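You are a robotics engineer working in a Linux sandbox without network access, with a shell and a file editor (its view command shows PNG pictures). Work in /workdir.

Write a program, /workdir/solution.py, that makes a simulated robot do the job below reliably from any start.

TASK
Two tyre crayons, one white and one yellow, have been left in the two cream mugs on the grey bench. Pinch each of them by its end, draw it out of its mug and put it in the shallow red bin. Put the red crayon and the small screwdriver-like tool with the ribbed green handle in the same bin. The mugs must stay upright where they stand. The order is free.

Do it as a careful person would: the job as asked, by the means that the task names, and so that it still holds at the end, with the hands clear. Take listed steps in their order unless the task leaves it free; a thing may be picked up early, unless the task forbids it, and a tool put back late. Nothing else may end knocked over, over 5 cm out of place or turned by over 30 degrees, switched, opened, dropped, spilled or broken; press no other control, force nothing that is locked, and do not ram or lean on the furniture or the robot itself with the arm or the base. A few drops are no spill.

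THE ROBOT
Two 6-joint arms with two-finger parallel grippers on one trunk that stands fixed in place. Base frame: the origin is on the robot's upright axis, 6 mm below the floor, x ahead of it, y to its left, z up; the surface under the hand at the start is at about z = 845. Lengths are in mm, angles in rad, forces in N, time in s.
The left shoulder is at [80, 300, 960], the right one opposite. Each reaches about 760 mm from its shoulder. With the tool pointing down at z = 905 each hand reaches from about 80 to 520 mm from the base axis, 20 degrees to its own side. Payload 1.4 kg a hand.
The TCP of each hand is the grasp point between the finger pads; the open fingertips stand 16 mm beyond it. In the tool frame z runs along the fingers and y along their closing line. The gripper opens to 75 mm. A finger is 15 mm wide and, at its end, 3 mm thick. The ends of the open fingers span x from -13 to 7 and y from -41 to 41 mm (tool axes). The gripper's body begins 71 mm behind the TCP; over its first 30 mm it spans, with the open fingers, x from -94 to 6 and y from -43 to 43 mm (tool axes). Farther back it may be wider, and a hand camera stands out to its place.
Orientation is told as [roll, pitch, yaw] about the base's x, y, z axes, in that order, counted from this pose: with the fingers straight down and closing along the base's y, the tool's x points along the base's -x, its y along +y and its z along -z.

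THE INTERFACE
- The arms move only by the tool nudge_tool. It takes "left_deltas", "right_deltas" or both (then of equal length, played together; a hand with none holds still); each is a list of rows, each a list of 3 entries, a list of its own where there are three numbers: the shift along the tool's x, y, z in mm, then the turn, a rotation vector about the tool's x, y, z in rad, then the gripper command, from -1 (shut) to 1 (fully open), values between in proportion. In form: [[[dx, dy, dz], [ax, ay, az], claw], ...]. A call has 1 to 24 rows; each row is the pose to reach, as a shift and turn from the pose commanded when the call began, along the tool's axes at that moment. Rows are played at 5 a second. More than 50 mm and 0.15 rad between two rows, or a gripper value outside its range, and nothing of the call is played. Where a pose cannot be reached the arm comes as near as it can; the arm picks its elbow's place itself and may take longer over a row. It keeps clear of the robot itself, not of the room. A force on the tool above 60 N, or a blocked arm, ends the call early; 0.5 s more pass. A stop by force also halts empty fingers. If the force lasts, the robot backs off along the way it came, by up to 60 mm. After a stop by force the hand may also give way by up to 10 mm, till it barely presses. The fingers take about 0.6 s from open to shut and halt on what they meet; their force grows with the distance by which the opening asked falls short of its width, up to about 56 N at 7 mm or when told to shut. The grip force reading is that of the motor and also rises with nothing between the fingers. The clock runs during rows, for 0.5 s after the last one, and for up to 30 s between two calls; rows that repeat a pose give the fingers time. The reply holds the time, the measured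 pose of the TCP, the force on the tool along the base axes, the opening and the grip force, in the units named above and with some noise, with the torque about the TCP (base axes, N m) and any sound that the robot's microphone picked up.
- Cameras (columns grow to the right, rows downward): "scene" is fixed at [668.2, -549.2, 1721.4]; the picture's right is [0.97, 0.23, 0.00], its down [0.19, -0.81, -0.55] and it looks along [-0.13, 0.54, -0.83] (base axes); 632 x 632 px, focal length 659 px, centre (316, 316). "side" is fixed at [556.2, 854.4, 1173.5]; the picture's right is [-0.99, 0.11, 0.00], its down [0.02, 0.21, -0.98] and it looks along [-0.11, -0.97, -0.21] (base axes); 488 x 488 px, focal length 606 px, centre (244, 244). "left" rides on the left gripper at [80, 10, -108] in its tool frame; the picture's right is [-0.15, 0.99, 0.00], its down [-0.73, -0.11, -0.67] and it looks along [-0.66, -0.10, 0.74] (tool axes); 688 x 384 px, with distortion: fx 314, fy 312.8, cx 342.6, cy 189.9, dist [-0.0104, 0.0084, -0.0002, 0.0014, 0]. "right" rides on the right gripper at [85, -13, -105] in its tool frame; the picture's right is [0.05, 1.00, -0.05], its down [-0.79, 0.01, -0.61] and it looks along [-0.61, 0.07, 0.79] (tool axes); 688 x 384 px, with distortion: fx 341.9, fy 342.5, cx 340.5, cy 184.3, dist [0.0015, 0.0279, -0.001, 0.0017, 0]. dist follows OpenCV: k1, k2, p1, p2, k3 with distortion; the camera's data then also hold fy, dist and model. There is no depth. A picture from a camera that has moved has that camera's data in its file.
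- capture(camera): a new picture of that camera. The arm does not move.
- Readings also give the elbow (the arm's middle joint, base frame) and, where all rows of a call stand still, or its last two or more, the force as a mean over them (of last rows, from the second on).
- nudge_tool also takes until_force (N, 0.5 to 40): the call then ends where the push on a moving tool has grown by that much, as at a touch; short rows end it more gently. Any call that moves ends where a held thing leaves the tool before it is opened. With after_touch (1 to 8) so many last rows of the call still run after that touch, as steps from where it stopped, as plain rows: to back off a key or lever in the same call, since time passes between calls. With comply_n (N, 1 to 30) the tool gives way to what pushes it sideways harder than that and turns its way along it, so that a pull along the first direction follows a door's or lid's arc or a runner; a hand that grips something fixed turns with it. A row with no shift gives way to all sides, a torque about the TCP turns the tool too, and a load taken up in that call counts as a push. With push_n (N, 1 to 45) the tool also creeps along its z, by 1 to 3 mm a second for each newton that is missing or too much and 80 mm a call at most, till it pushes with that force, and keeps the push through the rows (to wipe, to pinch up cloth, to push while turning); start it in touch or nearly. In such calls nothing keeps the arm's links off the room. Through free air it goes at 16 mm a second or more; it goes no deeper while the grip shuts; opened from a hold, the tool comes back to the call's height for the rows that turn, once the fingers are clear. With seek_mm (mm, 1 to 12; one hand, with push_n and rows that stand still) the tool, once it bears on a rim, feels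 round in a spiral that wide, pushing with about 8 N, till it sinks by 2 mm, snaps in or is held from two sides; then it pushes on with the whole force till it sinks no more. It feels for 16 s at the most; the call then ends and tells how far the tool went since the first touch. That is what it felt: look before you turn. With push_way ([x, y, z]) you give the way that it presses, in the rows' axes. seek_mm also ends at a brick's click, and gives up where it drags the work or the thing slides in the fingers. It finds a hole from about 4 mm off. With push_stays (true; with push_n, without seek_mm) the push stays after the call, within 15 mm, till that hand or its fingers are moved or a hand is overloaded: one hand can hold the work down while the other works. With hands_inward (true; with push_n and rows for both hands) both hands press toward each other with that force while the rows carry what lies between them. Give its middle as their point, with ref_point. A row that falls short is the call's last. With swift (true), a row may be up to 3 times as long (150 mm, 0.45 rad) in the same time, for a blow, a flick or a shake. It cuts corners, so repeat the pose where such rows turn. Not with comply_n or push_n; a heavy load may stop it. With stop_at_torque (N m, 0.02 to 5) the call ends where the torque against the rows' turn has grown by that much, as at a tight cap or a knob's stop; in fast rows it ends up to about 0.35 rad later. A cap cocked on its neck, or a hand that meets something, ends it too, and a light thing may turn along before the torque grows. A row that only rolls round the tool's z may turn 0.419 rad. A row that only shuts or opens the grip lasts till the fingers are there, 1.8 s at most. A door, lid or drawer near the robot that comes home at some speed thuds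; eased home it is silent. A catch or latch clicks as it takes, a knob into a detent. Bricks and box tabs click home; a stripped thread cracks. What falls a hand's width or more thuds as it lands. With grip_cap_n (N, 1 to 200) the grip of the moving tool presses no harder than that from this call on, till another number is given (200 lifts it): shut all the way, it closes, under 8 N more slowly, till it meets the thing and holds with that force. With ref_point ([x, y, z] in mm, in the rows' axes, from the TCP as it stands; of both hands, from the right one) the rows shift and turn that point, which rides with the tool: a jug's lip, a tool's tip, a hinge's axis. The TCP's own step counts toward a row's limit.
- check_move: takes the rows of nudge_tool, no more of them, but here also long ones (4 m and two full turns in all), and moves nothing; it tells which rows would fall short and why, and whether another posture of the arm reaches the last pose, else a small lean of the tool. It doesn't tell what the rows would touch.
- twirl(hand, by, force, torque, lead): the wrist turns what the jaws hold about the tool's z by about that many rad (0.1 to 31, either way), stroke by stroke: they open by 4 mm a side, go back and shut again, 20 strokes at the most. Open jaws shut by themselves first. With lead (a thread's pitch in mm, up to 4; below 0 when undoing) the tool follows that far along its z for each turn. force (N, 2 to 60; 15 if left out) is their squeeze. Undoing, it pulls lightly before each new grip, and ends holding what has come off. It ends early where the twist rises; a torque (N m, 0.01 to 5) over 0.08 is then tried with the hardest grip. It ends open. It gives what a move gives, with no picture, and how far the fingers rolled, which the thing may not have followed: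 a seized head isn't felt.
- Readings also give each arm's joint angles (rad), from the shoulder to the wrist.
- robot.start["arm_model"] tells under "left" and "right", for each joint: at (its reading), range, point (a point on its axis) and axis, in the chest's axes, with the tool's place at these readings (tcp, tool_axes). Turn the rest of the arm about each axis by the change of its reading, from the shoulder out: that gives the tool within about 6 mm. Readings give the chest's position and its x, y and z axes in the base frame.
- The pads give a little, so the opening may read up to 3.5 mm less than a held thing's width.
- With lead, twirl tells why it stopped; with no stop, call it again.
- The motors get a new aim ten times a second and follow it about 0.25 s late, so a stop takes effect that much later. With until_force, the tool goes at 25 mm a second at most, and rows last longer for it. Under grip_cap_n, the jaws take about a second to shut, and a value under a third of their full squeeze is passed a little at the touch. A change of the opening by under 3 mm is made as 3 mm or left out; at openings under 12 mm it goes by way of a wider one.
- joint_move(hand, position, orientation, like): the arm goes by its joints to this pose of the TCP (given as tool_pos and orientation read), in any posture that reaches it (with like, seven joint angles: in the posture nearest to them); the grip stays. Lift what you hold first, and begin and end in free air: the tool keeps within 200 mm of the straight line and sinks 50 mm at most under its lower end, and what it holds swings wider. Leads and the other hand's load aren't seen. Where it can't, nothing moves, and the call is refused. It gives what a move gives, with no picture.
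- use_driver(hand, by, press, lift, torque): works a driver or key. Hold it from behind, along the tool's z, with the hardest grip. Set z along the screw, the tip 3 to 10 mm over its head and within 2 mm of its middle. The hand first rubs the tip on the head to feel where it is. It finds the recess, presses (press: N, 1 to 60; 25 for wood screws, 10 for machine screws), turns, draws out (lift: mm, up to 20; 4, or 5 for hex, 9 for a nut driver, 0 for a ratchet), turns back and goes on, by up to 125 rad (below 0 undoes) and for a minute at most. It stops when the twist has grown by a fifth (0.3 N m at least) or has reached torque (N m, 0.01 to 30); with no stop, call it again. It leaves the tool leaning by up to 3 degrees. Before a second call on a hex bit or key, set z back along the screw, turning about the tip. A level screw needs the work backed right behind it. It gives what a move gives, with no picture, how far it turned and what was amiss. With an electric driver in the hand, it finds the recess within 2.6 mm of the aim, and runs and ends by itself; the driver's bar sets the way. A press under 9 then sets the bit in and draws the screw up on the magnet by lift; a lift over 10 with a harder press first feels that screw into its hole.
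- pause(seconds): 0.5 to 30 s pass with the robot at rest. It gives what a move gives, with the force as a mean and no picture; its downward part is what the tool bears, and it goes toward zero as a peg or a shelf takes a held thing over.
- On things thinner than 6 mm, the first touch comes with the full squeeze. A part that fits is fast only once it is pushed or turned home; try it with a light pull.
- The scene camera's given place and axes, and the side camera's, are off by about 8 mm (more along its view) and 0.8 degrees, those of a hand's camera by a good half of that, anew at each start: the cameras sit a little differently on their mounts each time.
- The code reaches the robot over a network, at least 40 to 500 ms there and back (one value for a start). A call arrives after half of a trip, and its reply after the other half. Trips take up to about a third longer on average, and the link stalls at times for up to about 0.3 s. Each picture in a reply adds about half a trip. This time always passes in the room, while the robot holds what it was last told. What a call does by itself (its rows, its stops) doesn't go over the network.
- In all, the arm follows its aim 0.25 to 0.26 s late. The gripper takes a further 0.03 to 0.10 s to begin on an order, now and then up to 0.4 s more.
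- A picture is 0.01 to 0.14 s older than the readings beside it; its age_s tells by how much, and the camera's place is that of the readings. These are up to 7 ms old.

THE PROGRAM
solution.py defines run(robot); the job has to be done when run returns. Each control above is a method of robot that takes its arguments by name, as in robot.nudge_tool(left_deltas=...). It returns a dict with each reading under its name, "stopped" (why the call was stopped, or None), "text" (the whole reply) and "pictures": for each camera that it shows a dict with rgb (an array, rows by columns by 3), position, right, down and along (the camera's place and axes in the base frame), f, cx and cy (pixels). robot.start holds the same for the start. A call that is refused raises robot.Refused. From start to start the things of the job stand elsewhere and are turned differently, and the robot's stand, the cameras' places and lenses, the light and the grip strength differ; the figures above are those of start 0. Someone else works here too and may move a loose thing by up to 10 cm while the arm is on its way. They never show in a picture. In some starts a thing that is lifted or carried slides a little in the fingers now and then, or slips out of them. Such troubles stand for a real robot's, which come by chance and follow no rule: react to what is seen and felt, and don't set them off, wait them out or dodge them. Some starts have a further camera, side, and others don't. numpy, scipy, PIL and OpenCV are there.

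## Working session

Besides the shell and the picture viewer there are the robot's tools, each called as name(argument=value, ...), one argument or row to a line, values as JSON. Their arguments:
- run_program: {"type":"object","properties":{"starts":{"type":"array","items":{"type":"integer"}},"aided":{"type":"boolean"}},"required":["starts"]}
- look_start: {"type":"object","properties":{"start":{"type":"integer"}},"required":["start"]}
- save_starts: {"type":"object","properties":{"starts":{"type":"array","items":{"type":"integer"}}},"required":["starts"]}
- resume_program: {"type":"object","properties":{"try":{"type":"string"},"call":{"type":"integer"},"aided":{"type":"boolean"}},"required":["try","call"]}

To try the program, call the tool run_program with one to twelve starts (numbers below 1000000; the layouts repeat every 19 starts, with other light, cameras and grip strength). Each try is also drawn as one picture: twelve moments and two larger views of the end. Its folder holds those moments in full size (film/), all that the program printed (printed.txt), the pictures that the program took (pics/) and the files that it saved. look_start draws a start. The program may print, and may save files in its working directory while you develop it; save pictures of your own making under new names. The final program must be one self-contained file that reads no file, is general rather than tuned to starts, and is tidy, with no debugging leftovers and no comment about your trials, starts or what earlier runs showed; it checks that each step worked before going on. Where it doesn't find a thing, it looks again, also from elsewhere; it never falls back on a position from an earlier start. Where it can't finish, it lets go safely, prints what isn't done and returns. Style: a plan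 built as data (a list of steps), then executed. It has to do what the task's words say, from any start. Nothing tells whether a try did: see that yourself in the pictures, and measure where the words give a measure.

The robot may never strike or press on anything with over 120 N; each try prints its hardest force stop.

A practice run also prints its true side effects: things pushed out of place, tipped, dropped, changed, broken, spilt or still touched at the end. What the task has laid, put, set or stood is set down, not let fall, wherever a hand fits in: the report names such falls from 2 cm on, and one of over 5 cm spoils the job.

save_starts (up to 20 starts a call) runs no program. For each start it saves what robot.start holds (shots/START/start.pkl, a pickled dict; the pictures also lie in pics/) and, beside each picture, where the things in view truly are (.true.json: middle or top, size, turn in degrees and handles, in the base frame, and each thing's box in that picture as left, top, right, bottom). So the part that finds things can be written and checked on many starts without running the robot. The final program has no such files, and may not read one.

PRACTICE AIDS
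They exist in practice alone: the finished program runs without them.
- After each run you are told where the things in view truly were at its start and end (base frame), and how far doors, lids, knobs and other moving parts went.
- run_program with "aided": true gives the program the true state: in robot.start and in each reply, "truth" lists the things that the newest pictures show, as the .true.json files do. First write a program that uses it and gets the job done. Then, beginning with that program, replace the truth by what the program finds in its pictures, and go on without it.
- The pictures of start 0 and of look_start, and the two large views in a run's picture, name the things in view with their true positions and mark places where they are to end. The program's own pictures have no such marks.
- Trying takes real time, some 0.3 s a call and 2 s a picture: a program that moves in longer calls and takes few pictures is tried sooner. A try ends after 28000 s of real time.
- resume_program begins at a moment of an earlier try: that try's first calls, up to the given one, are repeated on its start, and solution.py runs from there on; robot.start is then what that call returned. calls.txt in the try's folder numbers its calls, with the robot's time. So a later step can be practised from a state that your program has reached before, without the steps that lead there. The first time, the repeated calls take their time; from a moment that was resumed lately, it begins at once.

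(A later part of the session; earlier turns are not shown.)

View /workdir/dev/m0.png

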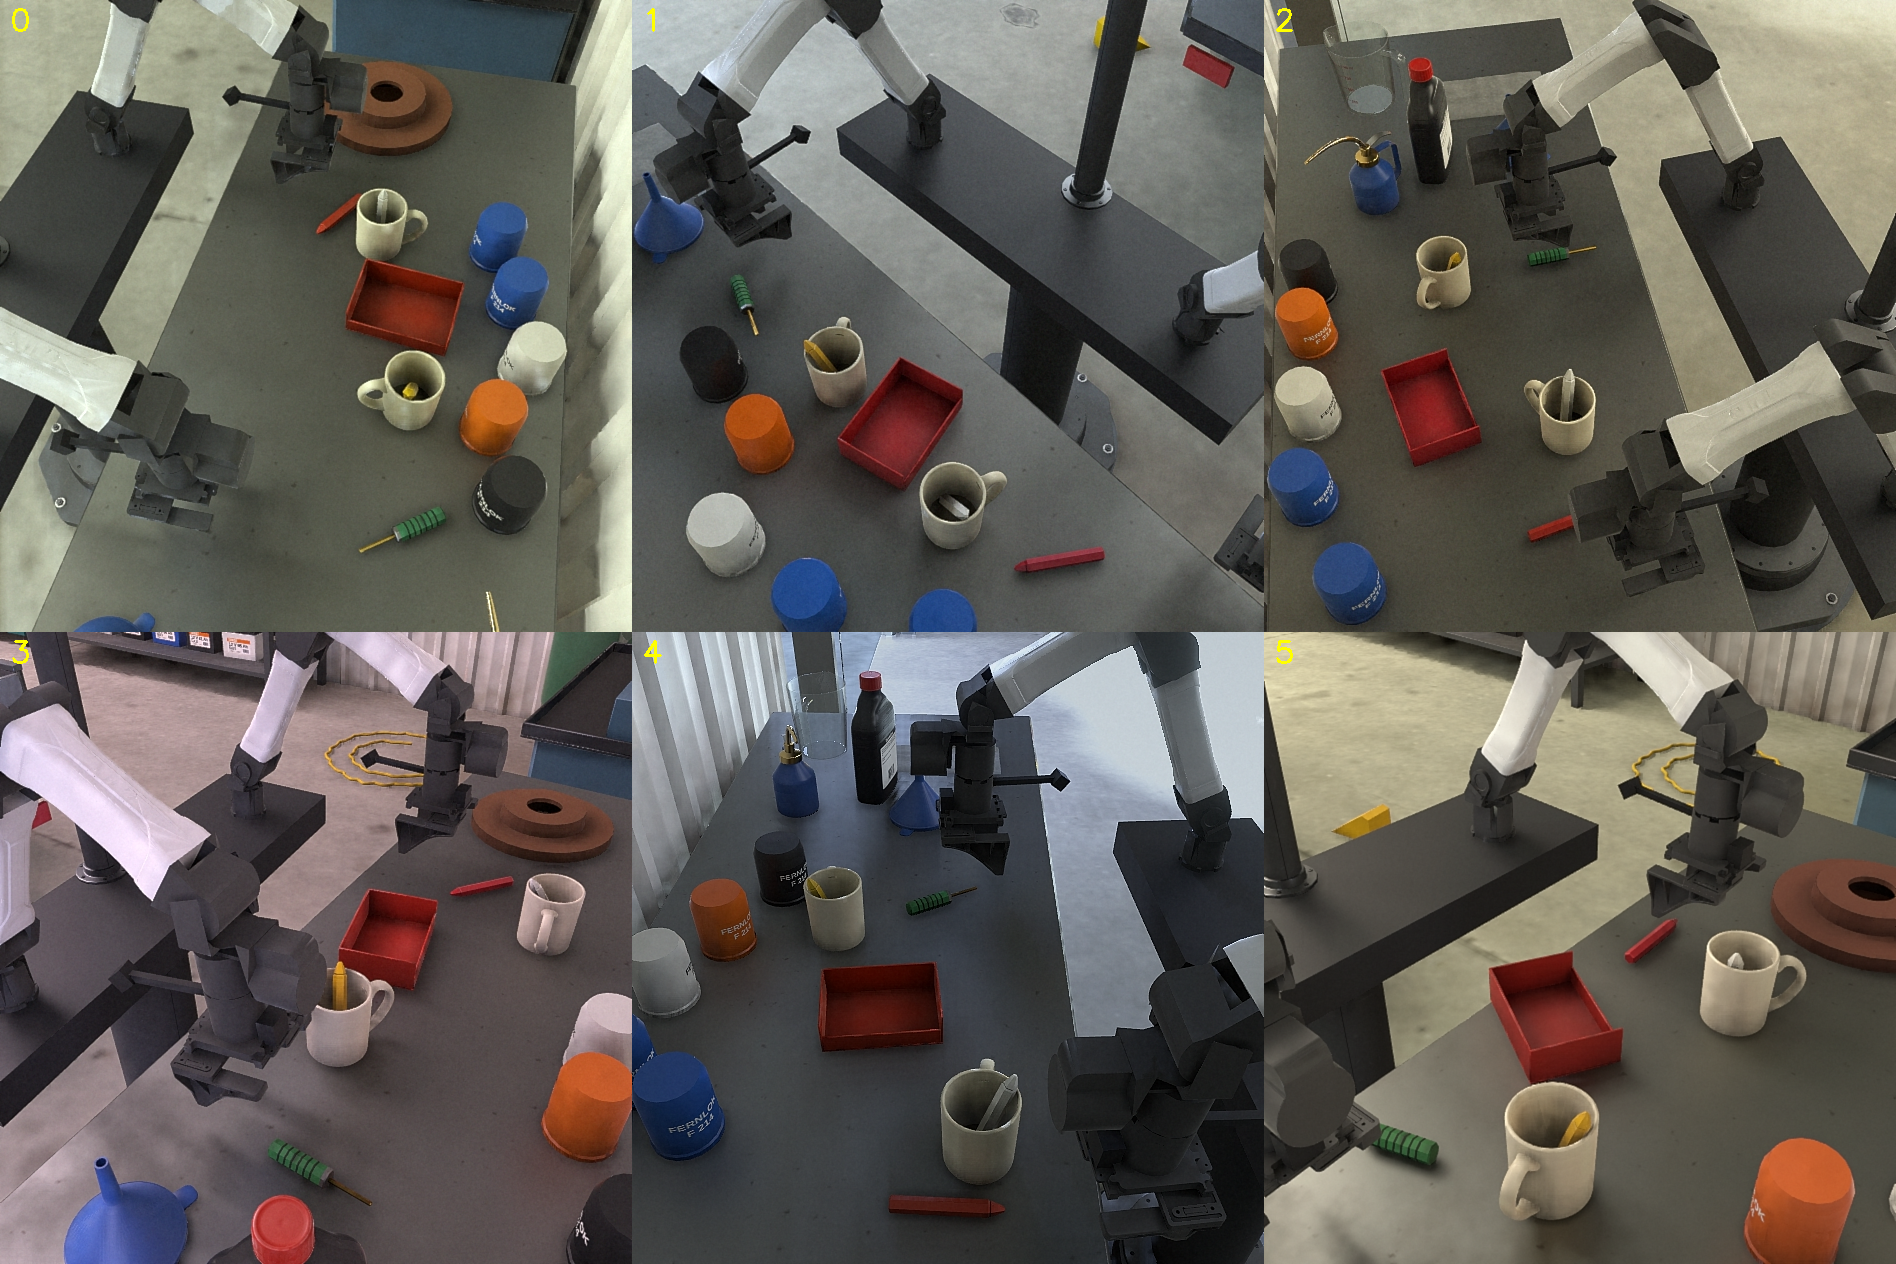

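View /workdir/dev/m1.png

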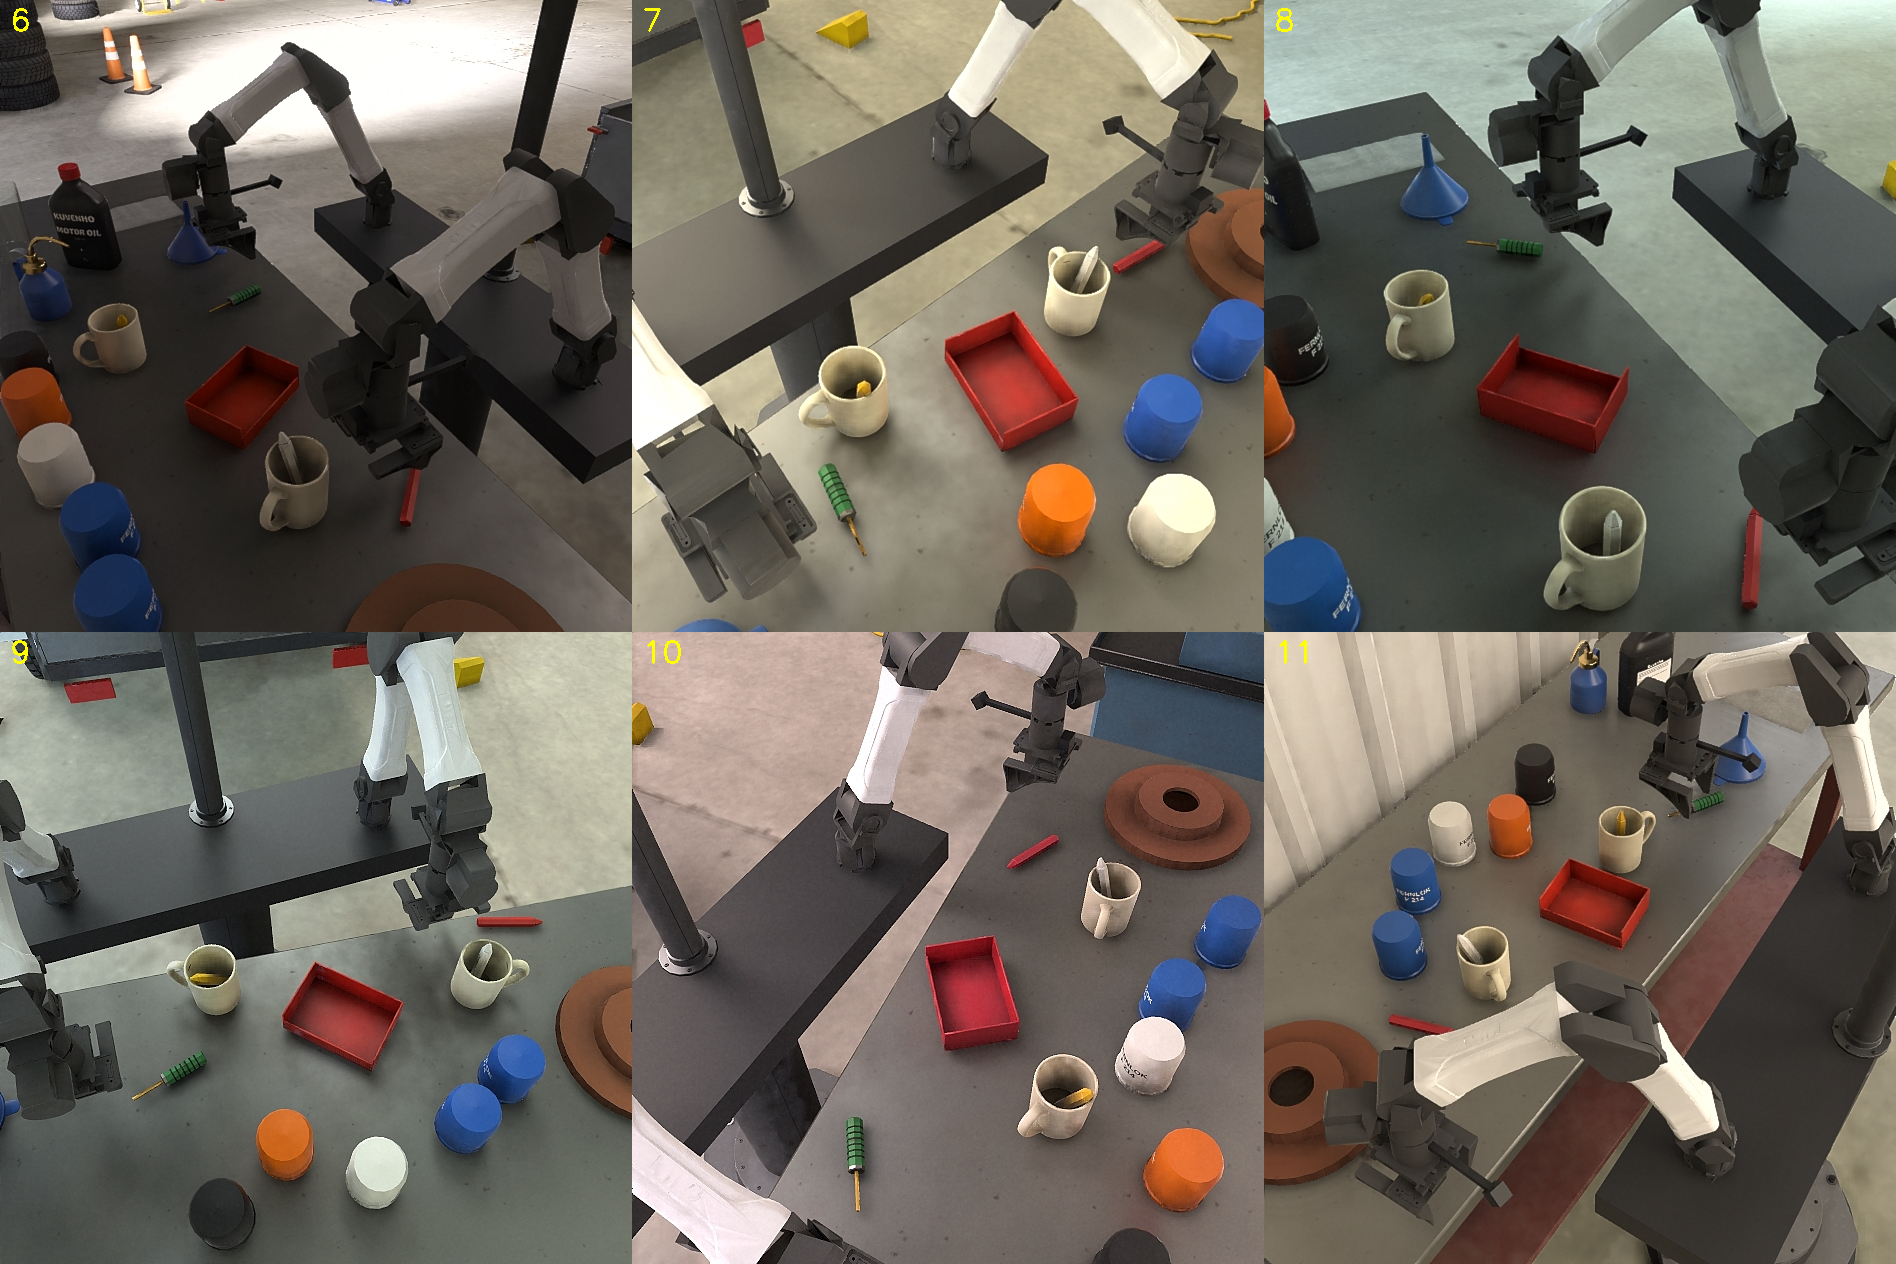

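View /workdir/dev/m2.png

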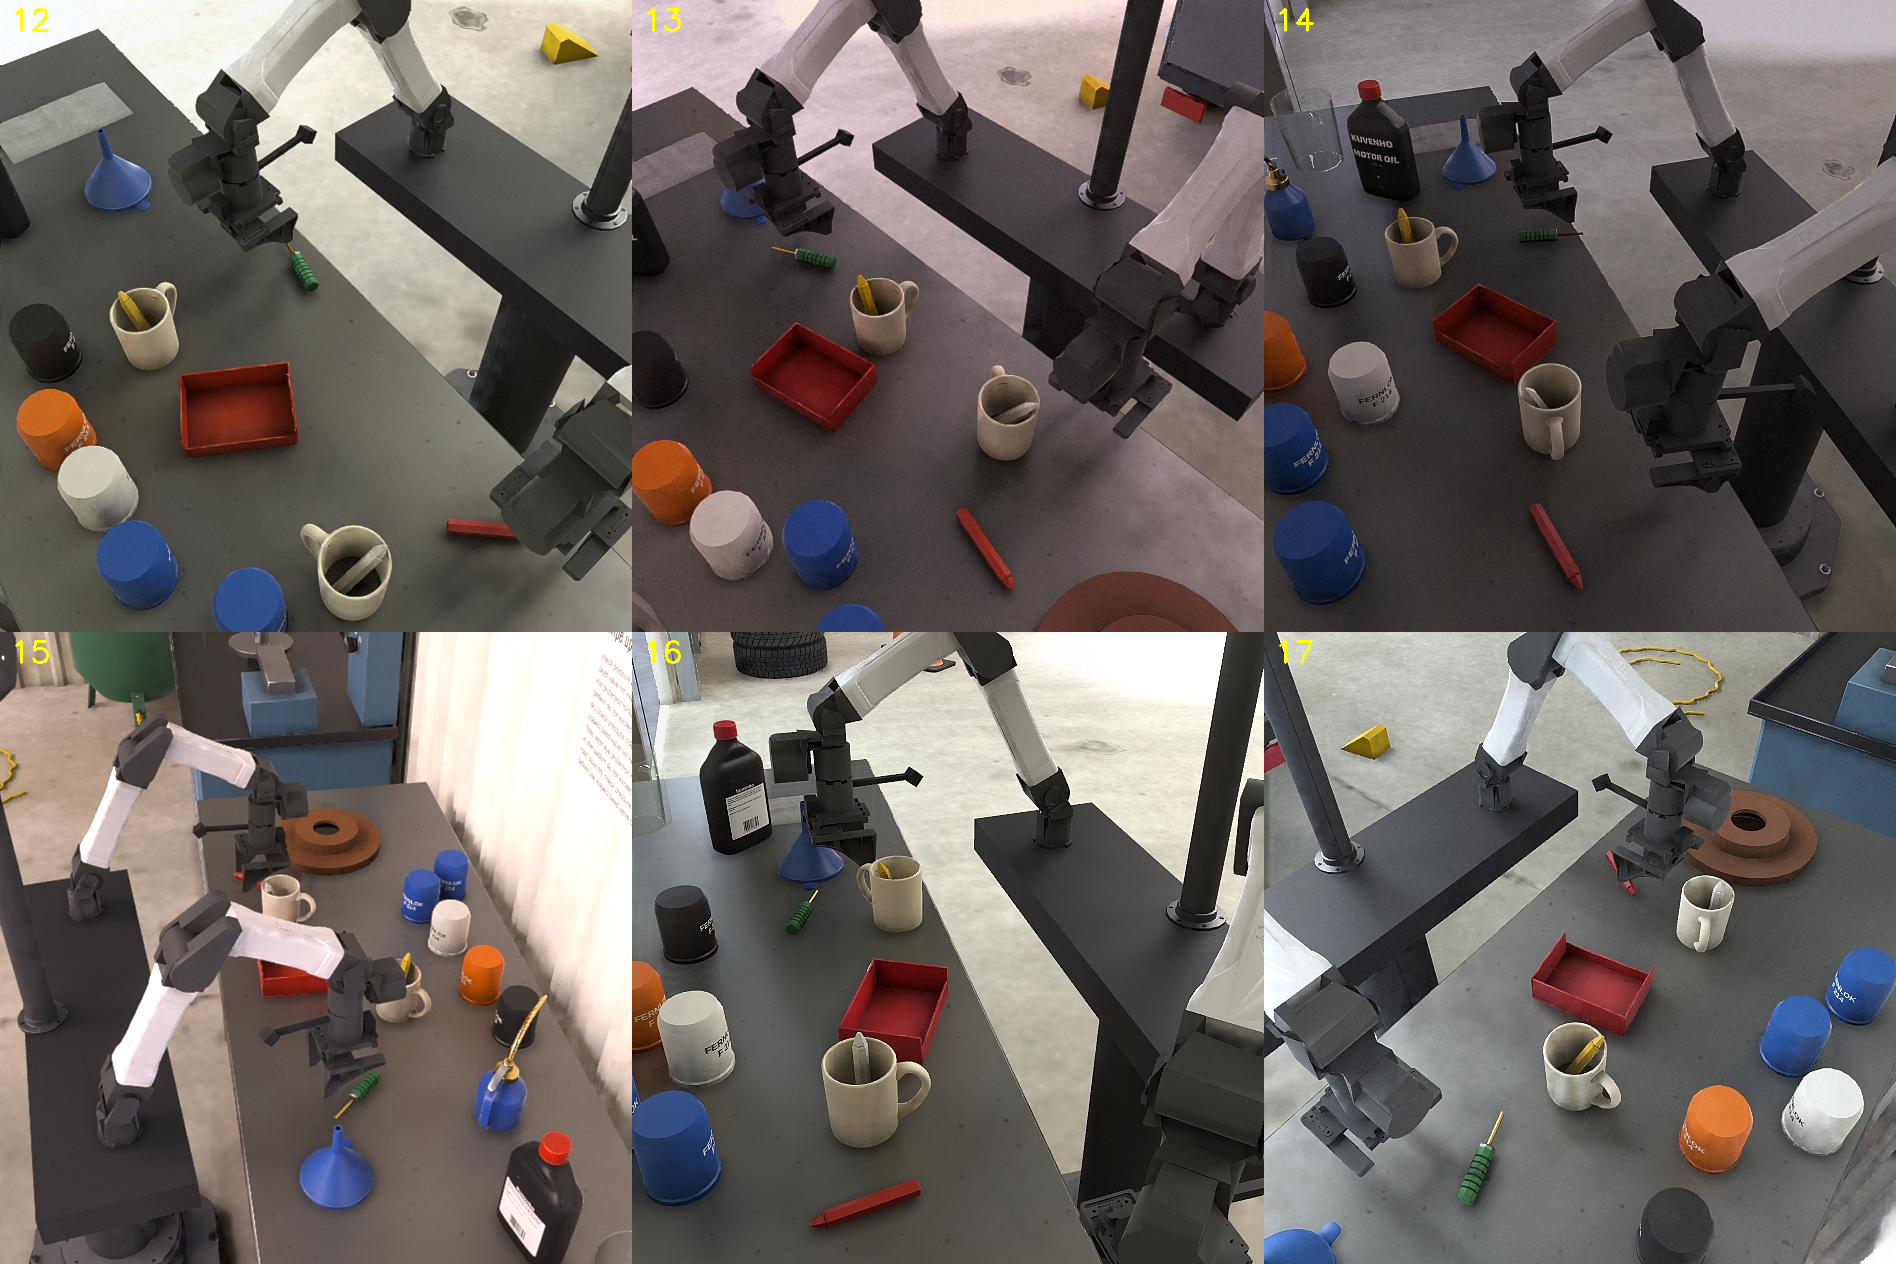

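```bash
cd /workdir && python3 -c "
import json,glob
for s in range(20):
    seen={}
    for f in glob.glob(f'shots/{s}/pics/*.true.json'):
        for t in json.load(open(f))['things']:
            seen[(t['name'],tuple(t['centre']))]=t
    print('---',s)
    for k in sorted(seen):
        t=seen[k]
        if t['name'] in('tyre crayon','mug','parts bin','valve core driver'):
            print(' ',t['name'][:6],[int(x) for x in t['centre']],[int(x) for x in t['size']],int(t['yaw']),t['tilt'],[int(x) for x in t['foot_top_z']],end=';')
    print('\n   others',[(t['name'],int(t['centre'][0]),int(t['centre'][1])) for t in seen.values() if t['name'] not in('tyre crayon','mug','parts bin','valve core driver','lid')])
"
```

```text
--- 0
  mug [612, 189, 893] [116, 78, 95] 10 0 [845, 940];  mug [677, -110, 893] [116, 78, 95] -160 0 [845, 940];  parts  [660, 54, 870] [159, 109, 50] -5 0 [845, 895];  tyre c [516, 230, 854] [115, 15, 17] -119 0 [845, 862];  tyre c [593, 196, 910] [115, 15, 17] 75 90 [852, 967];  tyre c [693, -108, 904] [115, 15, 17] -96 61 [850, 958];  valve  [716, -286, 856] [120, 22, 22] -143 0 [845, 867];
   others [('funnel', 407, -516), ('brake disc', 542, 530), ('motor oil bottle', 657, -576), ('oil filter', 786, 210)]
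--- 1
  mug [492, -17, 883] [116, 78, 95] -140 0 [836, 931];  mug [515, 259, 883] [116, 78, 95] 163 0 [836, 931];  parts  [489, 111, 860] [153, 105, 48] -166 0 [836, 884];  tyre c [474, 386, 844] [115, 15, 17] -35 0 [836, 853];  tyre c [519, -15, 900] [115, 15, 17] -52 74 [842, 957];  tyre c [533, 258, 895] [115, 15, 17] 68 63 [841, 949];  valve  [523, -215, 847] [120, 22, 22] 70 0 [836, 858];
   others [('funnel', 525, -443), ('oil filter', 626, -137), ('motor oil bottle', 638, -460), ('brake disc', 574, 624), ('shop rag', 506, -650), ('oil filter', 644, -1), ('oil can', 775, -390), ('oil filter', 643, 350)]
--- 2
  mug [494, 54, 880] [116, 78, 95] -52 0 [832, 927];  mug [615, -234, 880] [116, 78, 95] 49 0 [832, 927];  parts  [670, -19, 856] [151, 104, 47] -82 0 [832, 879];  tyre c [479, 53, 896] [115, 15, 17] -117 72 [838, 953];  tyre c [521, 208, 841] [115, 15, 17] -174 0 [832, 849];  tyre c [592, -237, 896] [115, 15, 17] 127 73 [838, 954];  valve  [399, -269, 843] [120, 22, 22] 179 0 [832, 854];
   others [('funnel', 410, -560), ('motor oil bottle', 567, -560), ('brake disc', 647, 536), ('oil can', 708, -476), ('oil filter', 818, -311), ('oil filter', 815, 226), ('shop rag', 430, -736), ('oil filter', 830, -208)]
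--- 3
  mug [492, -158, 890] [116, 78, 95] 52 0 [842, 937];  mug [665, 143, 890] [116, 78, 95] -86 0 [842, 937];  parts  [465, 38, 867] [158, 108, 49] 99 0 [842, 891];  tyre c [481, -167, 901] [115, 15, 17] 116 61 [847, 955];  tyre c [542, 252, 851] [115, 15, 17] -133 0 [842, 859];  tyre c [659, 160, 901] [115, 15, 17] -161 61 [847, 955];  valve  [548, -351, 853] [120, 22, 22] -6 0 [842, 864];
   others [('funnel', 415, -481), ('brake disc', 580, 520), ('motor oil bottle', 605, -515), ('oil filter', 775, -167), ('shop rag', 452, -706), ('oil can', 798, -466), ('oil filter', 827, -303)]
--- 4
  mug [468, 191, 881] [116, 78, 95] -102 0 [833, 928];  mug [644, -189, 881] [116, 78, 95] -84 0 [833, 928];  parts  [577, 0, 857] [150, 103, 47] -178 0 [833, 880];  tyre c [457, 203, 897] [115, 15, 17] -167 73 [839, 955];  tyre c [509, 271, 842] [115, 15, 17] 174 0 [833, 850];  tyre c [655, -160, 897] [115, 15, 17] 34 74 [839, 955];  valve  [484, -241, 844] [120, 22, 22] -155 0 [833, 855];
   others [('funnel', 516, -507), ('oil filter', 733, -287), ('brake disc', 589, 495), ('motor oil bottle', 591, -614), ('oil can', 732, -531), ('oil filter', 800, -163)]
--- 5
  mug [566, -141, 878] [116, 78, 95] -79 0 [830, 925];  mug [572, 209, 878] [116, 78, 95] 42 0 [830, 925];  parts  [416, 41, 854] [152, 104, 47] 152 0 [830, 878];  tyre c [401, 256, 839] [115, 15, 17] 93 0 [830, 847];  tyre c [557, 187, 892] [115, 15, 17] -66 67 [836, 948];  tyre c [578, -120, 894] [115, 15, 17] 1 74 [836, 952];  valve  [403, -195, 841] [120, 22, 22] -161 0 [830, 852];
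   others [('funnel', 457, -480), ('brake disc', 583, 509), ('motor oil bottle', 659, -464), ('shop rag', 544, -681)]
--- 6
  mug [577, 303, 883] [116, 78, 95] 30 0 [835, 930];  mug [723, -106, 883] [116, 78, 95] 15 0 [835, 930];  parts  [556, 89, 859] [155, 106, 48] -149 0 [835, 884];  tyre c [415, 347, 844] [115, 15, 17] -134 0 [835, 852];  tyre c [561, 282, 898] [115, 15, 17] -75 66 [842, 954];  tyre c [697, -97, 899] [115, 15, 17] 100 73 [841, 957];  valve  [474, -175, 846] [120, 22, 22] 14 0 [835, 857];
   others [('funnel', 477, -407), ('brake disc', 511, 572), ('motor oil bottle', 693, -465), ('shop rag', 575, -655), ('oil can', 787, -302), ('oil filter', 802, 342), ('oil filter', 802, 239)]
--- 7
  mug [364, -123, 893] [116, 78, 95] -95 0 [845, 940];  mug [409, 227, 893] [116, 78, 95] 162 0 [845, 940];  parts  [459, 69, 870] [157, 108, 49] -12 0 [845, 895];  tyre c [382, -104, 909] [115, 15, 17] -14 75 [851, 967];  tyre c [415, 390, 854] [115, 15, 17] 86 0 [845, 862];  tyre c [421, 235, 909] [115, 15, 17] 97 71 [851, 966];  valve  [468, -196, 856] [120, 22, 22] -12 0 [845, 867];
   others [('funnel', 521, -402), ('brake disc', 538, 549), ('oil filter', 609, 330), ('oil filter', 629, 170), ('oil filter', 698, -110), ('oil filter', 630, -14), ('shop rag', 521, -660)]
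--- 8
  mug [639, 215, 879] [116, 78, 95] 23 0 [832, 927];  mug [697, -190, 879] [116, 78, 95] 45 0 [832, 927];  parts  [571, -26, 856] [153, 105, 48] -48 0 [832, 880];  tyre c [474, 255, 840] [115, 15, 17] -128 0 [832, 849];  tyre c [618, 220, 896] [115, 15, 17] 95 90 [839, 954];  tyre c [685, -197, 891] [115, 15, 17] 110 61 [837, 944];  valve  [513, -356, 843] [120, 22, 22] -36 0 [832, 854];
   others [('brake disc', 562, 517), ('funnel', 570, -535), ('oil filter', 803, 300)]
--- 9
  mug [333, -98, 883] [116, 78, 95] -120 0 [835, 930];  mug [468, 341, 883] [116, 78, 95] 74 0 [835, 930];  parts  [450, 96, 860] [158, 109, 49] 44 0 [835, 884];  tyre c [342, -88, 894] [115, 15, 17] -55 90 [842, 946];  tyre c [365, 442, 844] [115, 15, 17] 72 0 [835, 852];  tyre c [451, 327, 900] [115, 15, 17] 139 90 [842, 957];  valve  [460, -185, 846] [120, 22, 22] -74 0 [835, 857];
   others [('funnel', 427, -474), ('oil filter', 618, 300), ('oil filter', 677, -151), ('motor oil bottle', 616, -542), ('oil filter', 618, -48), ('shop rag', 422, -668), ('oil filter', 664, 207), ('brake disc', 632, 532)]
--- 10
  mug [478, 394, 882] [116, 78, 95] -79 0 [834, 929];  mug [551, 49, 882] [116, 78, 95] -108 0 [834, 929];  parts  [364, 163, 859] [157, 108, 49] -48 0 [834, 883];  tyre c [307, 481, 843] [115, 15, 17] -111 0 [834, 851];  tyre c [461, 419, 898] [115, 15, 17] 166 72 [840, 955];  tyre c [573, 66, 898] [115, 15, 17] -20 74 [840, 956];  valve  [366, -134, 845] [120, 22, 22] -52 0 [834, 856];
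   others [('funnel', 512, -412), ('brake disc', 489, 702), ('motor oil bottle', 662, -437), ('shop rag', 536, -582), ('oil can', 757, -303), ('oil filter', 715, -82)]
--- 11
  mug [458, -156, 879] [116, 78, 95] -112 0 [832, 927];  mug [491, 221, 879] [116, 78, 95] 148 0 [832, 927];  parts  [437, -8, 856] [157, 108, 49] -175 0 [832, 881];  tyre c [463, -136, 896] [115, 15, 17] -101 90 [839, 954];  tyre c [521, 217, 895] [115, 15, 17] 31 72 [838, 953];  tyre c [534, 339, 840] [115, 15, 17] -163 0 [832, 849];  valve  [409, -327, 843] [120, 22, 22] 60 0 [832, 854];
   others [('funnel', 401, -481), ('brake disc', 613, 537), ('oil filter', 696, -209), ('oil filter', 656, -67), ('motor oil bottle', 656, -562), ('oil can', 750, -473), ('shop rag', 445, -721), ('oil filter', 649, 253)]
--- 12
  mug [653, -250, 894] [116, 78, 95] -153 0 [847, 942];  mug [667, 180, 894] [116, 78, 95] -80 0 [847, 942];  parts  [635, -70, 870] [149, 102, 47] 149 0 [847, 893];  tyre c [486, 258, 855] [115, 15, 17] 136 0 [847, 864];  tyre c [660, 201, 906] [115, 15, 17] 165 61 [852, 960];  tyre c [671, -247, 906] [115, 15, 17] -81 60 [852, 960];  valve  [406, -235, 858] [120, 22, 22] -104 0 [847, 869];
   others [('funnel', 537, -562), ('brake disc', 684, 470), ('oil filter', 789, -318), ('oil filter', 776, 157)]
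--- 13
  mug [452, 209, 894] [116, 78, 95] -124 0 [846, 941];  mug [454, -31, 894] [116, 78, 95] 178 0 [846, 941];  parts  [599, -30, 870] [150, 103, 47] 104 0 [846, 893];  tyre c [462, 229, 905] [115, 15, 17] 117 61 [851, 960];  tyre c [476, -46, 910] [115, 15, 17] -97 72 [852, 967];  tyre c [596, 317, 855] [115, 15, 17] 79 0 [846, 863];  valve  [459, -260, 857] [120, 22, 22] -63 0 [846, 868];
   others [('funnel', 439, -454), ('motor oil bottle', 677, -453), ('brake disc', 587, 548), ('shop rag', 508, -672), ('oil filter', 769, -187)]
--- 14
  mug [559, 190, 896] [116, 78, 95] 82 0 [849, 944];  mug [668, -220, 896] [116, 78, 95] -174 0 [849, 944];  parts  [591, -17, 873] [154, 106, 48] 128 0 [849, 897];  tyre c [570, 180, 912] [115, 15, 17] 17 72 [854, 970];  tyre c [596, 336, 857] [115, 15, 17] 102 0 [849, 866];  tyre c [692, -234, 912] [115, 15, 17] -86 74 [855, 970];  valve  [438, -251, 860] [120, 22, 22] 169 0 [849, 871];
   others [('funnel', 544, -534), ('motor oil bottle', 704, -507), ('brake disc', 638, 596), ('oil filter', 831, -216)]
--- 15
  mug [471, 170, 882] [116, 78, 95] -35 0 [835, 930];  mug [606, -155, 882] [116, 78, 95] -60 0 [835, 930];  parts  [445, 4, 859] [154, 106, 48] 172 0 [835, 883];  tyre c [433, 325, 843] [115, 15, 17] 132 0 [835, 852];  tyre c [443, 180, 898] [115, 15, 17] -152 68 [841, 954];  tyre c [606, -129, 898] [115, 15, 17] 36 71 [841, 956];  valve  [454, -327, 846] [120, 22, 22] -144 0 [835, 857];
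   others [('funnel', 380, -460), ('brake disc', 636, 441), ('oil can', 696, -404), ('oil filter', 785, -258), ('oil filter', 752, 129), ('oil filter', 771, -137), ('motor oil bottle', 618, -645), ('shop rag', 404, -739)]
--- 16
  mug [390, -181, 877] [116, 78, 95] -51 0 [830, 925];  mug [503, 247, 877] [116, 78, 95] 168 0 [830, 925];  parts  [442, 81, 854] [152, 104, 47] -119 0 [830, 877];  tyre c [390, -156, 894] [115, 15, 17] 26 74 [836, 952];  tyre c [516, 229, 894] [115, 15, 17] -135 90 [837, 952];  tyre c [544, 360, 838] [115, 15, 17] 6 0 [830, 847];  valve  [515, -230, 841] [120, 22, 22] -118 0 [830, 852];
   others [('funnel', 484, -376), ('motor oil bottle', 586, -525), ('oil filter', 694, -186), ('shop rag', 484, -645), ('brake disc', 656, 648)]
--- 17
  mug [569, 242, 894] [116, 78, 95] -60 0 [847, 942];  mug [593, -89, 894] [116, 78, 95] -6 0 [847, 942];  parts  [495, 54, 871] [152, 105, 48] -169 0 [847, 895];  tyre c [378, 289, 855] [115, 15, 17] -31 0 [847, 864];  tyre c [574, 263, 911] [115, 15, 17] -1 90 [854, 969];  tyre c [579, -84, 906] [115, 15, 17] 59 61 [852, 960];  valve  [550, -237, 858] [120, 22, 22] 111 0 [847, 869];
   others [('funnel', 477, -470), ('brake disc', 498, 520), ('oil filter', 789, -178), ('oil filter', 777, 141), ('oil filter', 814, 280), ('motor oil bottle', 713, -574), ('oil filter', 761, -43)]
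--- 18
  mug [444, 188, 882] [116, 78, 95] 126 0 [834, 929];  mug [705, -58, 882] [116, 78, 95] 26 0 [834, 929];  parts  [493, 19, 859] [158, 108, 49] 31 0 [834, 883];  tyre c [444, 167, 899] [115, 15, 17] 175 90 [841, 956];  tyre c [492, 324, 843] [115, 15, 17] -24 0 [834, 851];  tyre c [692, -53, 898] [115, 15, 17] 81 82 [841, 955];  valve  [537, -263, 845] [120, 22, 22] -51 0 [834, 856];
   others [('funnel', 618, -442), ('brake disc', 641, 540), ('oil filter', 811, -183), ('motor oil bottle', 788, -507)]
--- 19
  mug [612, 189, 893] [116, 78, 95] 10 0 [845, 940];  mug [677, -110, 893] [116, 78, 95] -160 0 [845, 940];  parts  [660, 54, 870] [159, 109, 50] -5 0 [845, 895];  tyre c [516, 230, 854] [115, 15, 17] -119 0 [845, 862];  tyre c [593, 193, 910] [115, 15, 17] 112 90 [852, 967];  tyre c [692, -108, 904] [115, 15, 17] -95 61 [850, 958];  valve  [716, -286, 856] [120, 22, 22] -143 0 [845, 867];
   others [('funnel', 407, -516), ('brake disc', 542, 530), ('motor oil bottle', 657, -576), ('oil filter', 786, 210)]
```

```bash
cd /workdir && python3 -c "
import pickle, numpy as np, cv2
def crop(s,cam,x,y,r,size=480):
    d=pickle.load(open(f'shots/{s}/start.pkl','rb'))
    im=d['pictures'][cam]['rgb'][:,:,::-1]
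    im=cv2.copyMakeBorder(im,200,200,200,200,cv2.BORDER_CONSTANT)[y+200-r:y+200+r,x+200-r:x+200+r]
    im=(255*(im/255.)**0.7).astype(np.uint8)
    return cv2.resize(im,(size,size),interpolation=cv2.INTER_CUBIC)
a=[crop(0,'side',320,310,140),crop(4,'scene',350,140,110),crop(5,'scene',290,385,80),crop(7,'scene',450,285,55),crop(7,'scene',210,505,55),crop(3,'scene',230,360,130)]
cv2.imwrite('dev/a.png',np.vstack([np.hstack(a[:3]),np.hstack(a[3:])]))
"
```

```text
(no output)
```

View /workdir/dev/a.png

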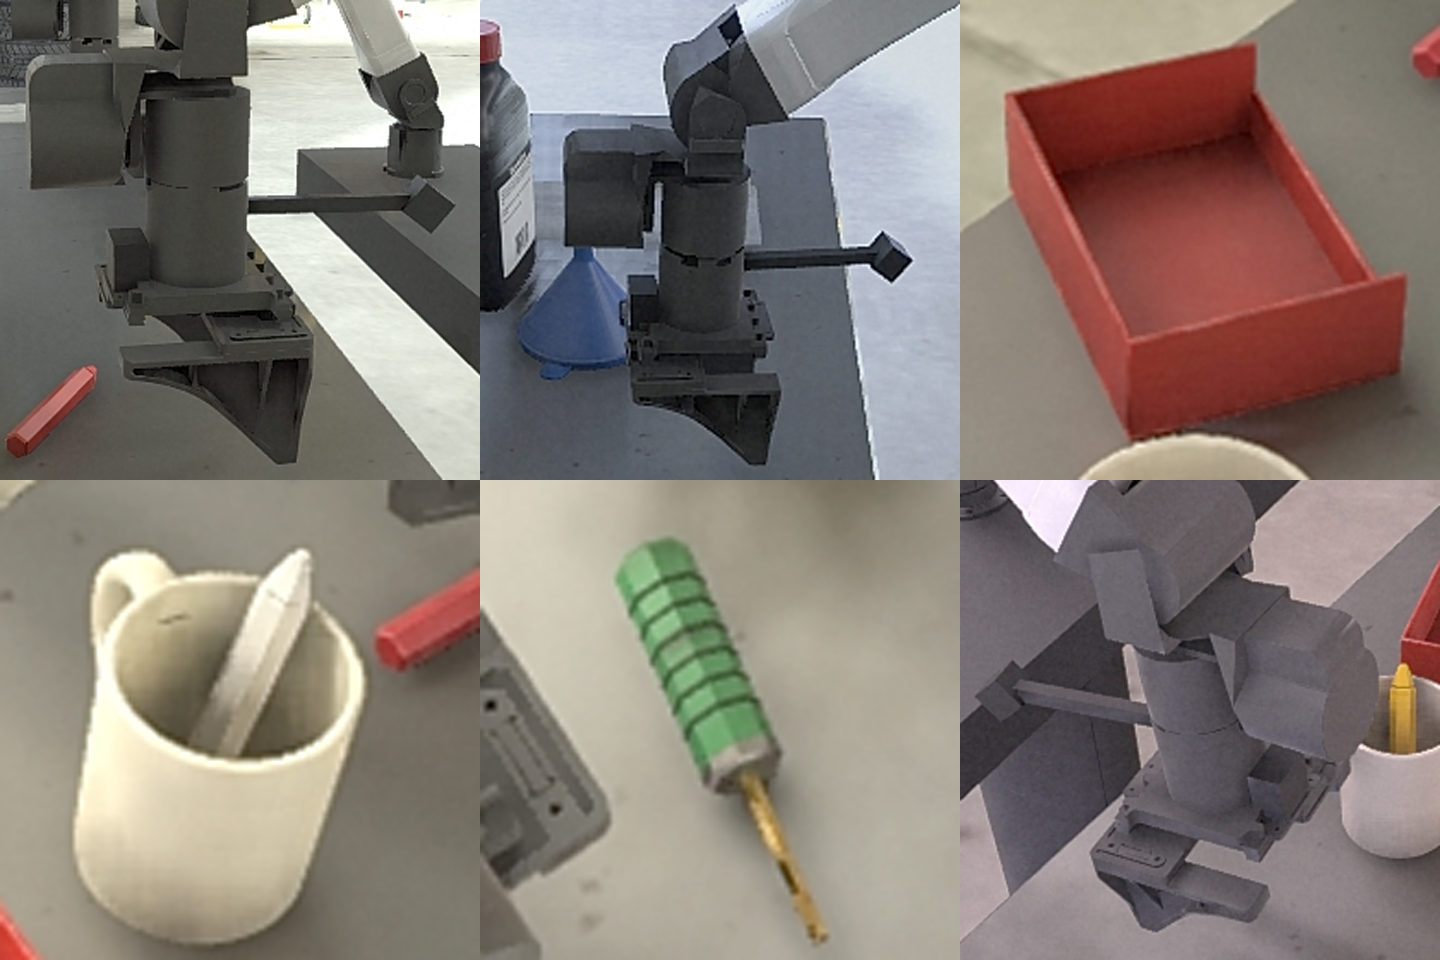

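```bash
cd /workdir && cat > solution.py <<'EOF'
import pickle, numpy as np
from scipy.spatial.transform import Rotation as Rot
DOWN=np.diag([-1.,1,-1])
def R_of(o): return Rot.from_euler('xyz',o).as_matrix()@DOWN
LOG=[]
def run(robot):
    st=robot.start; LOG.append(('start',None,st))
    cmd={h:[np.array(st[h+'_tool_pos'],float),R_of(st[h+'_orientation'])] for h in('left','right')}
    def go(h,p,o,claw=1,step=25):
        p=np.array(p,float); R=R_of(o); p0,R0=cmd[h]
        d=R0.T@(p-p0); w=Rot.from_matrix(R0.T@R).as_rotvec()
        n=int(max(np.linalg.norm(d)/step,np.linalg.norm(w)/.1))+1
        rows=[[list(map(float,d*k/n)),list(map(float,w*k/n)),claw] for k in range(1,n+1)]
        rows+= [rows[-1]]*min(2,24-n)
        r=robot.nudge_tool(**{h+'_deltas':rows}); cmd[h]=[p,R]
        LOG.append(('go',(h,p,o,claw),r))
        print(h,p,o,'->',np.round(np.array(r[h+'_tool_pos'])-p,1),np.round(np.array(r[h+'_orientation'])-o,3),r[h+'_force'],r[h+'_gripper_width'],r['stopped'],r['time_s'],list(r.get('pictures',{})))
        return r
    def cap(c):
        r=robot.capture(camera=c); LOG.append(('cap',c,r)); return r
    r=go('left',[380,300,1050],[0,0,0]); print(r['text']); print(r.keys())
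    r=cap('left'); print(r['text'],r.keys())
    go('right',[380,-300,1050],[0,0,0]); cap('right')
    print(robot.check_move(left_deltas=[[[-100,0,0],[0,0,0],1],[[-400,0,0],[0,0,0],1]]))
    for p,o,c in [([480,230,1080],[0,-.3,-.2],1),([560,220,1030],[0,-.6,-.2],1),([570,205,1000],[0,-.7,-.2],0),([570,205,1000],[0,-.7,-.2],-1),([500,230,1000],[0,-.3,-.2],1),([490,235,900],[0,-.1,.9],0),([490,235,1020],[0,-.3,0],1),([590,90,1020],[0,-.7,-.4],1),([380,300,1050],[0,0,0],1)]:
        go('left',p,o,c); cap('left'); cap('scene'); cap('side')
    for p,o,c in [([520,-180,1080],[0,-.45,.3],1),([600,-150,1040],[0,-.8,.3],1),([660,-140,990],[0,-1.05,.3],0),([560,-280,1000],[0,-.5,0],1),([650,-280,920],[0,-.8,0],1),([380,-300,1050],[0,0,0],1)]:
        go('right',p,o,c); cap('right'); cap('scene')
    pickle.dump(LOG,open('log.pkl','wb'))
EOF
```

```text
(no output)
```

run_program(
  starts=[0],
  aided=true,
)

```text
start 0: the program ran to its end; ended at 65 s after 59 calls; force stops 0; side effects: none; picture: runs/002_start0/film.png
truly, at the start (base frame, mm): tyre crayon middle [516.0, 230.0, 854.0], turned -119.0 degrees; parts bin middle [660.0, 54.0, 870.0], turned -5.0 degrees; tyre crayon middle [593.0, 196.0, 910.0], turned 75.0 degrees; valve core driver middle [716.0, -286.0, 856.0], turned -143.0 degrees; tyre crayon middle [693.0, -108.0, 904.0], turned -96.0 degrees; mug middle [612.0, 189.0, 893.0], turned 10.0 degrees; mug middle [677.0, -110.0, 893.0], turned -160.0 degrees; funnel middle [407.0, -516.0, 908.0], turned 63.0 degrees; brake disc middle [542.0, 530.0, 868.0], turned -106.0 degrees; motor oil bottle middle [657.0, -576.0, 957.0], turned 102.0 degrees; oil filter middle [786.0, 210.0, 892.0], turned -91.0 degrees; lid middle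 [657.0, -576.0, 1061.0], turned 102.0 degrees
truly, at the end (base frame, mm): tyre crayon middle [514.0, 233.0, 853.0], turned -122.0 degrees; parts bin middle [660.0, 54.0, 870.0], turned -5.0 degrees; tyre crayon middle [593.0, 188.0, 910.0], turned 85.0 degrees; valve core driver middle [716.0, -286.0, 856.0], turned -143.0 degrees; tyre crayon middle [692.0, -108.0, 904.0], turned -96.0 degrees; mug middle [613.0, 178.0, 893.0], turned 18.0 degrees; mug middle [677.0, -110.0, 893.0], turned -160.0 degrees; funnel middle [407.0, -516.0, 908.0], turned 63.0 degrees; brake disc middle [542.0, 530.0, 868.0], turned -106.0 degrees; lid middle [657.0, -576.0, 1061.0], turned 102.0 degrees; motor oil bottle middle [657.0, -576.0, 957.0], turned 102.0 degrees; oil filter middle [786.0, 210.0, 892.0], turned -91.0 degrees
.0, -516.0, 908.0], 'size': [135.0, 115.0, 125.0], 'yaw': 63.0, 'tilt': 0, 'foot_top_z': [845.0, 970.0]}, {'name': 'brake disc', 'centre': [542.0, 530.0, 868.0], 'size': [260.0, 260.0, 46.0], 'yaw': -106.0, 'tilt': 0, 'foot_top_z': [845.0, 891.0]}, {'name': 'lid', 'centre': [657.0, -576.0, 1061.0], 'size': [40.0, 40.0, 22.0], 'yaw': 102.0, 'tilt': 0, 'foot_top_z': [1050.0, 1072.0]}, {'name': 'motor oil bottle', 'centre': [657.0, -576.0, 957.0], 'size': [117.0, 58.0, 223.0], 'yaw': 102.0, 'tilt': 0, 'foot_top_z': [845.0, 1068.0]}, {'name': 'oil filter', 'centre': [786.0, 210.0, 892.0], 'size': [78.0, 78.0, 93.0], 'yaw': -91.0, 'tilt': 0, 'foot_top_z': [845.0, 938.0]}], 'pictures': {}}
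left [ 480.  230. 1080.] [0, -0.3, -0.2] -> [  2.8   2.2 -31.9] [ 0.003 -0.011  0.008] [-7.1, 1.4, -3.5] 75.0 None 7.9 []
left [ 560.  220. 1030.] [0, -0.6, -0.2] -> [  2.9  -0.6 -39.6] [0.002 0.012 0.004] [5.2, -1.6, 1.7] 75.0 None 11.7 []
left [ 570.  205. 1000.] [0, -0.7, -0.2] -> [  2.6   1.  -41.2] [ 0.002  0.015 -0.001] [4.4, -0.3, 0.9] 38.0 None 14.9 []
left [ 570.  205. 1000.] [0, -0.7, -0.2] -> [  4.5   1.9 -38.9] [ 0.007  0.004 -0.001] [4.5, 0.1, 1.2] 0.0 None 18.2 []
left [ 500.  230. 1000.] [0, -0.3, -0.2] -> [  2.7  -1.5 -32.4] [ 0.002 -0.011  0.003] [-4.9, -0.9, -2.9] 75.0 None 21.8 []
left [490. 235. 900.] [0, -0.1, 0.9] -> [  7.1  -3.8 -26.1] [-0.03  -0.008 -0.01 ] [-0.6, -0.6, 2.2] 38.0 None 27.1 []
left [ 490.  235. 1020.] [0, -0.3, 0] -> [  3.5   3.7 -43.4] [0.012 0.014 0.01 ] [-0.3, 0.8, -2.3] 75.0 None 31.9 []
left [ 590.   90. 1020.] [0, -0.7, -0.4] -> [  0.6   3.5 -31.8] [ 0.006 -0.002  0.005] [-7.6, 2.8, -2.2] 75.0 None 36.4 []
left [ 380.  300. 1050.] [0, 0, 0] -> [  4.9  -3.1 -38.5] [-0.004  0.003  0.   ] [4.6, 0.3, 2.1] 75.0 None 41.6 []
right [ 520. -180. 1080.] [0, -0.45, 0.3] -> [  2.6  -1.  -30.6] [-0.003 -0.011 -0.008] [-6.3, -1.8, -3.6] 75.0 None 46.0 []
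right [ 600. -150. 1040.] [0, -0.8, 0.3] -> [  3.2  -5.3 -40.6] [-0.014  0.013  0.005] [6.7, 2.5, 1.1] 75.0 None 49.2 []
right [ 660. -140.  990.] [0, -1.05, 0.3] -> [  1.6   0.1 -24.1] [-0.01  -0.013  0.007] [0.3, 0.9, 2.6] 38.0 None 52.3 []
right [ 560. -280. 1000.] [0, -0.5, 0] -> [  3.    1.5 -30.4] [-0.005 -0.011  0.009] [-2.0, -0.2, -2.3] 75.0 None 56.0 []
right [ 650. -280.  920.] [0, -0.8, 0] -> [  5.3   1.1 -24.9] [ 0.    -0.017  0.002] [1.1, 0.9, 1.0] 75.0 None 59.3 []
right [ 380. -300. 1050.] [0, 0, 0] -> [  3.9   0.9 -39.7] [-0.005  0.009 -0.002] [1.4, 0.5, -1.9] 75.0 None 64.2 []
```

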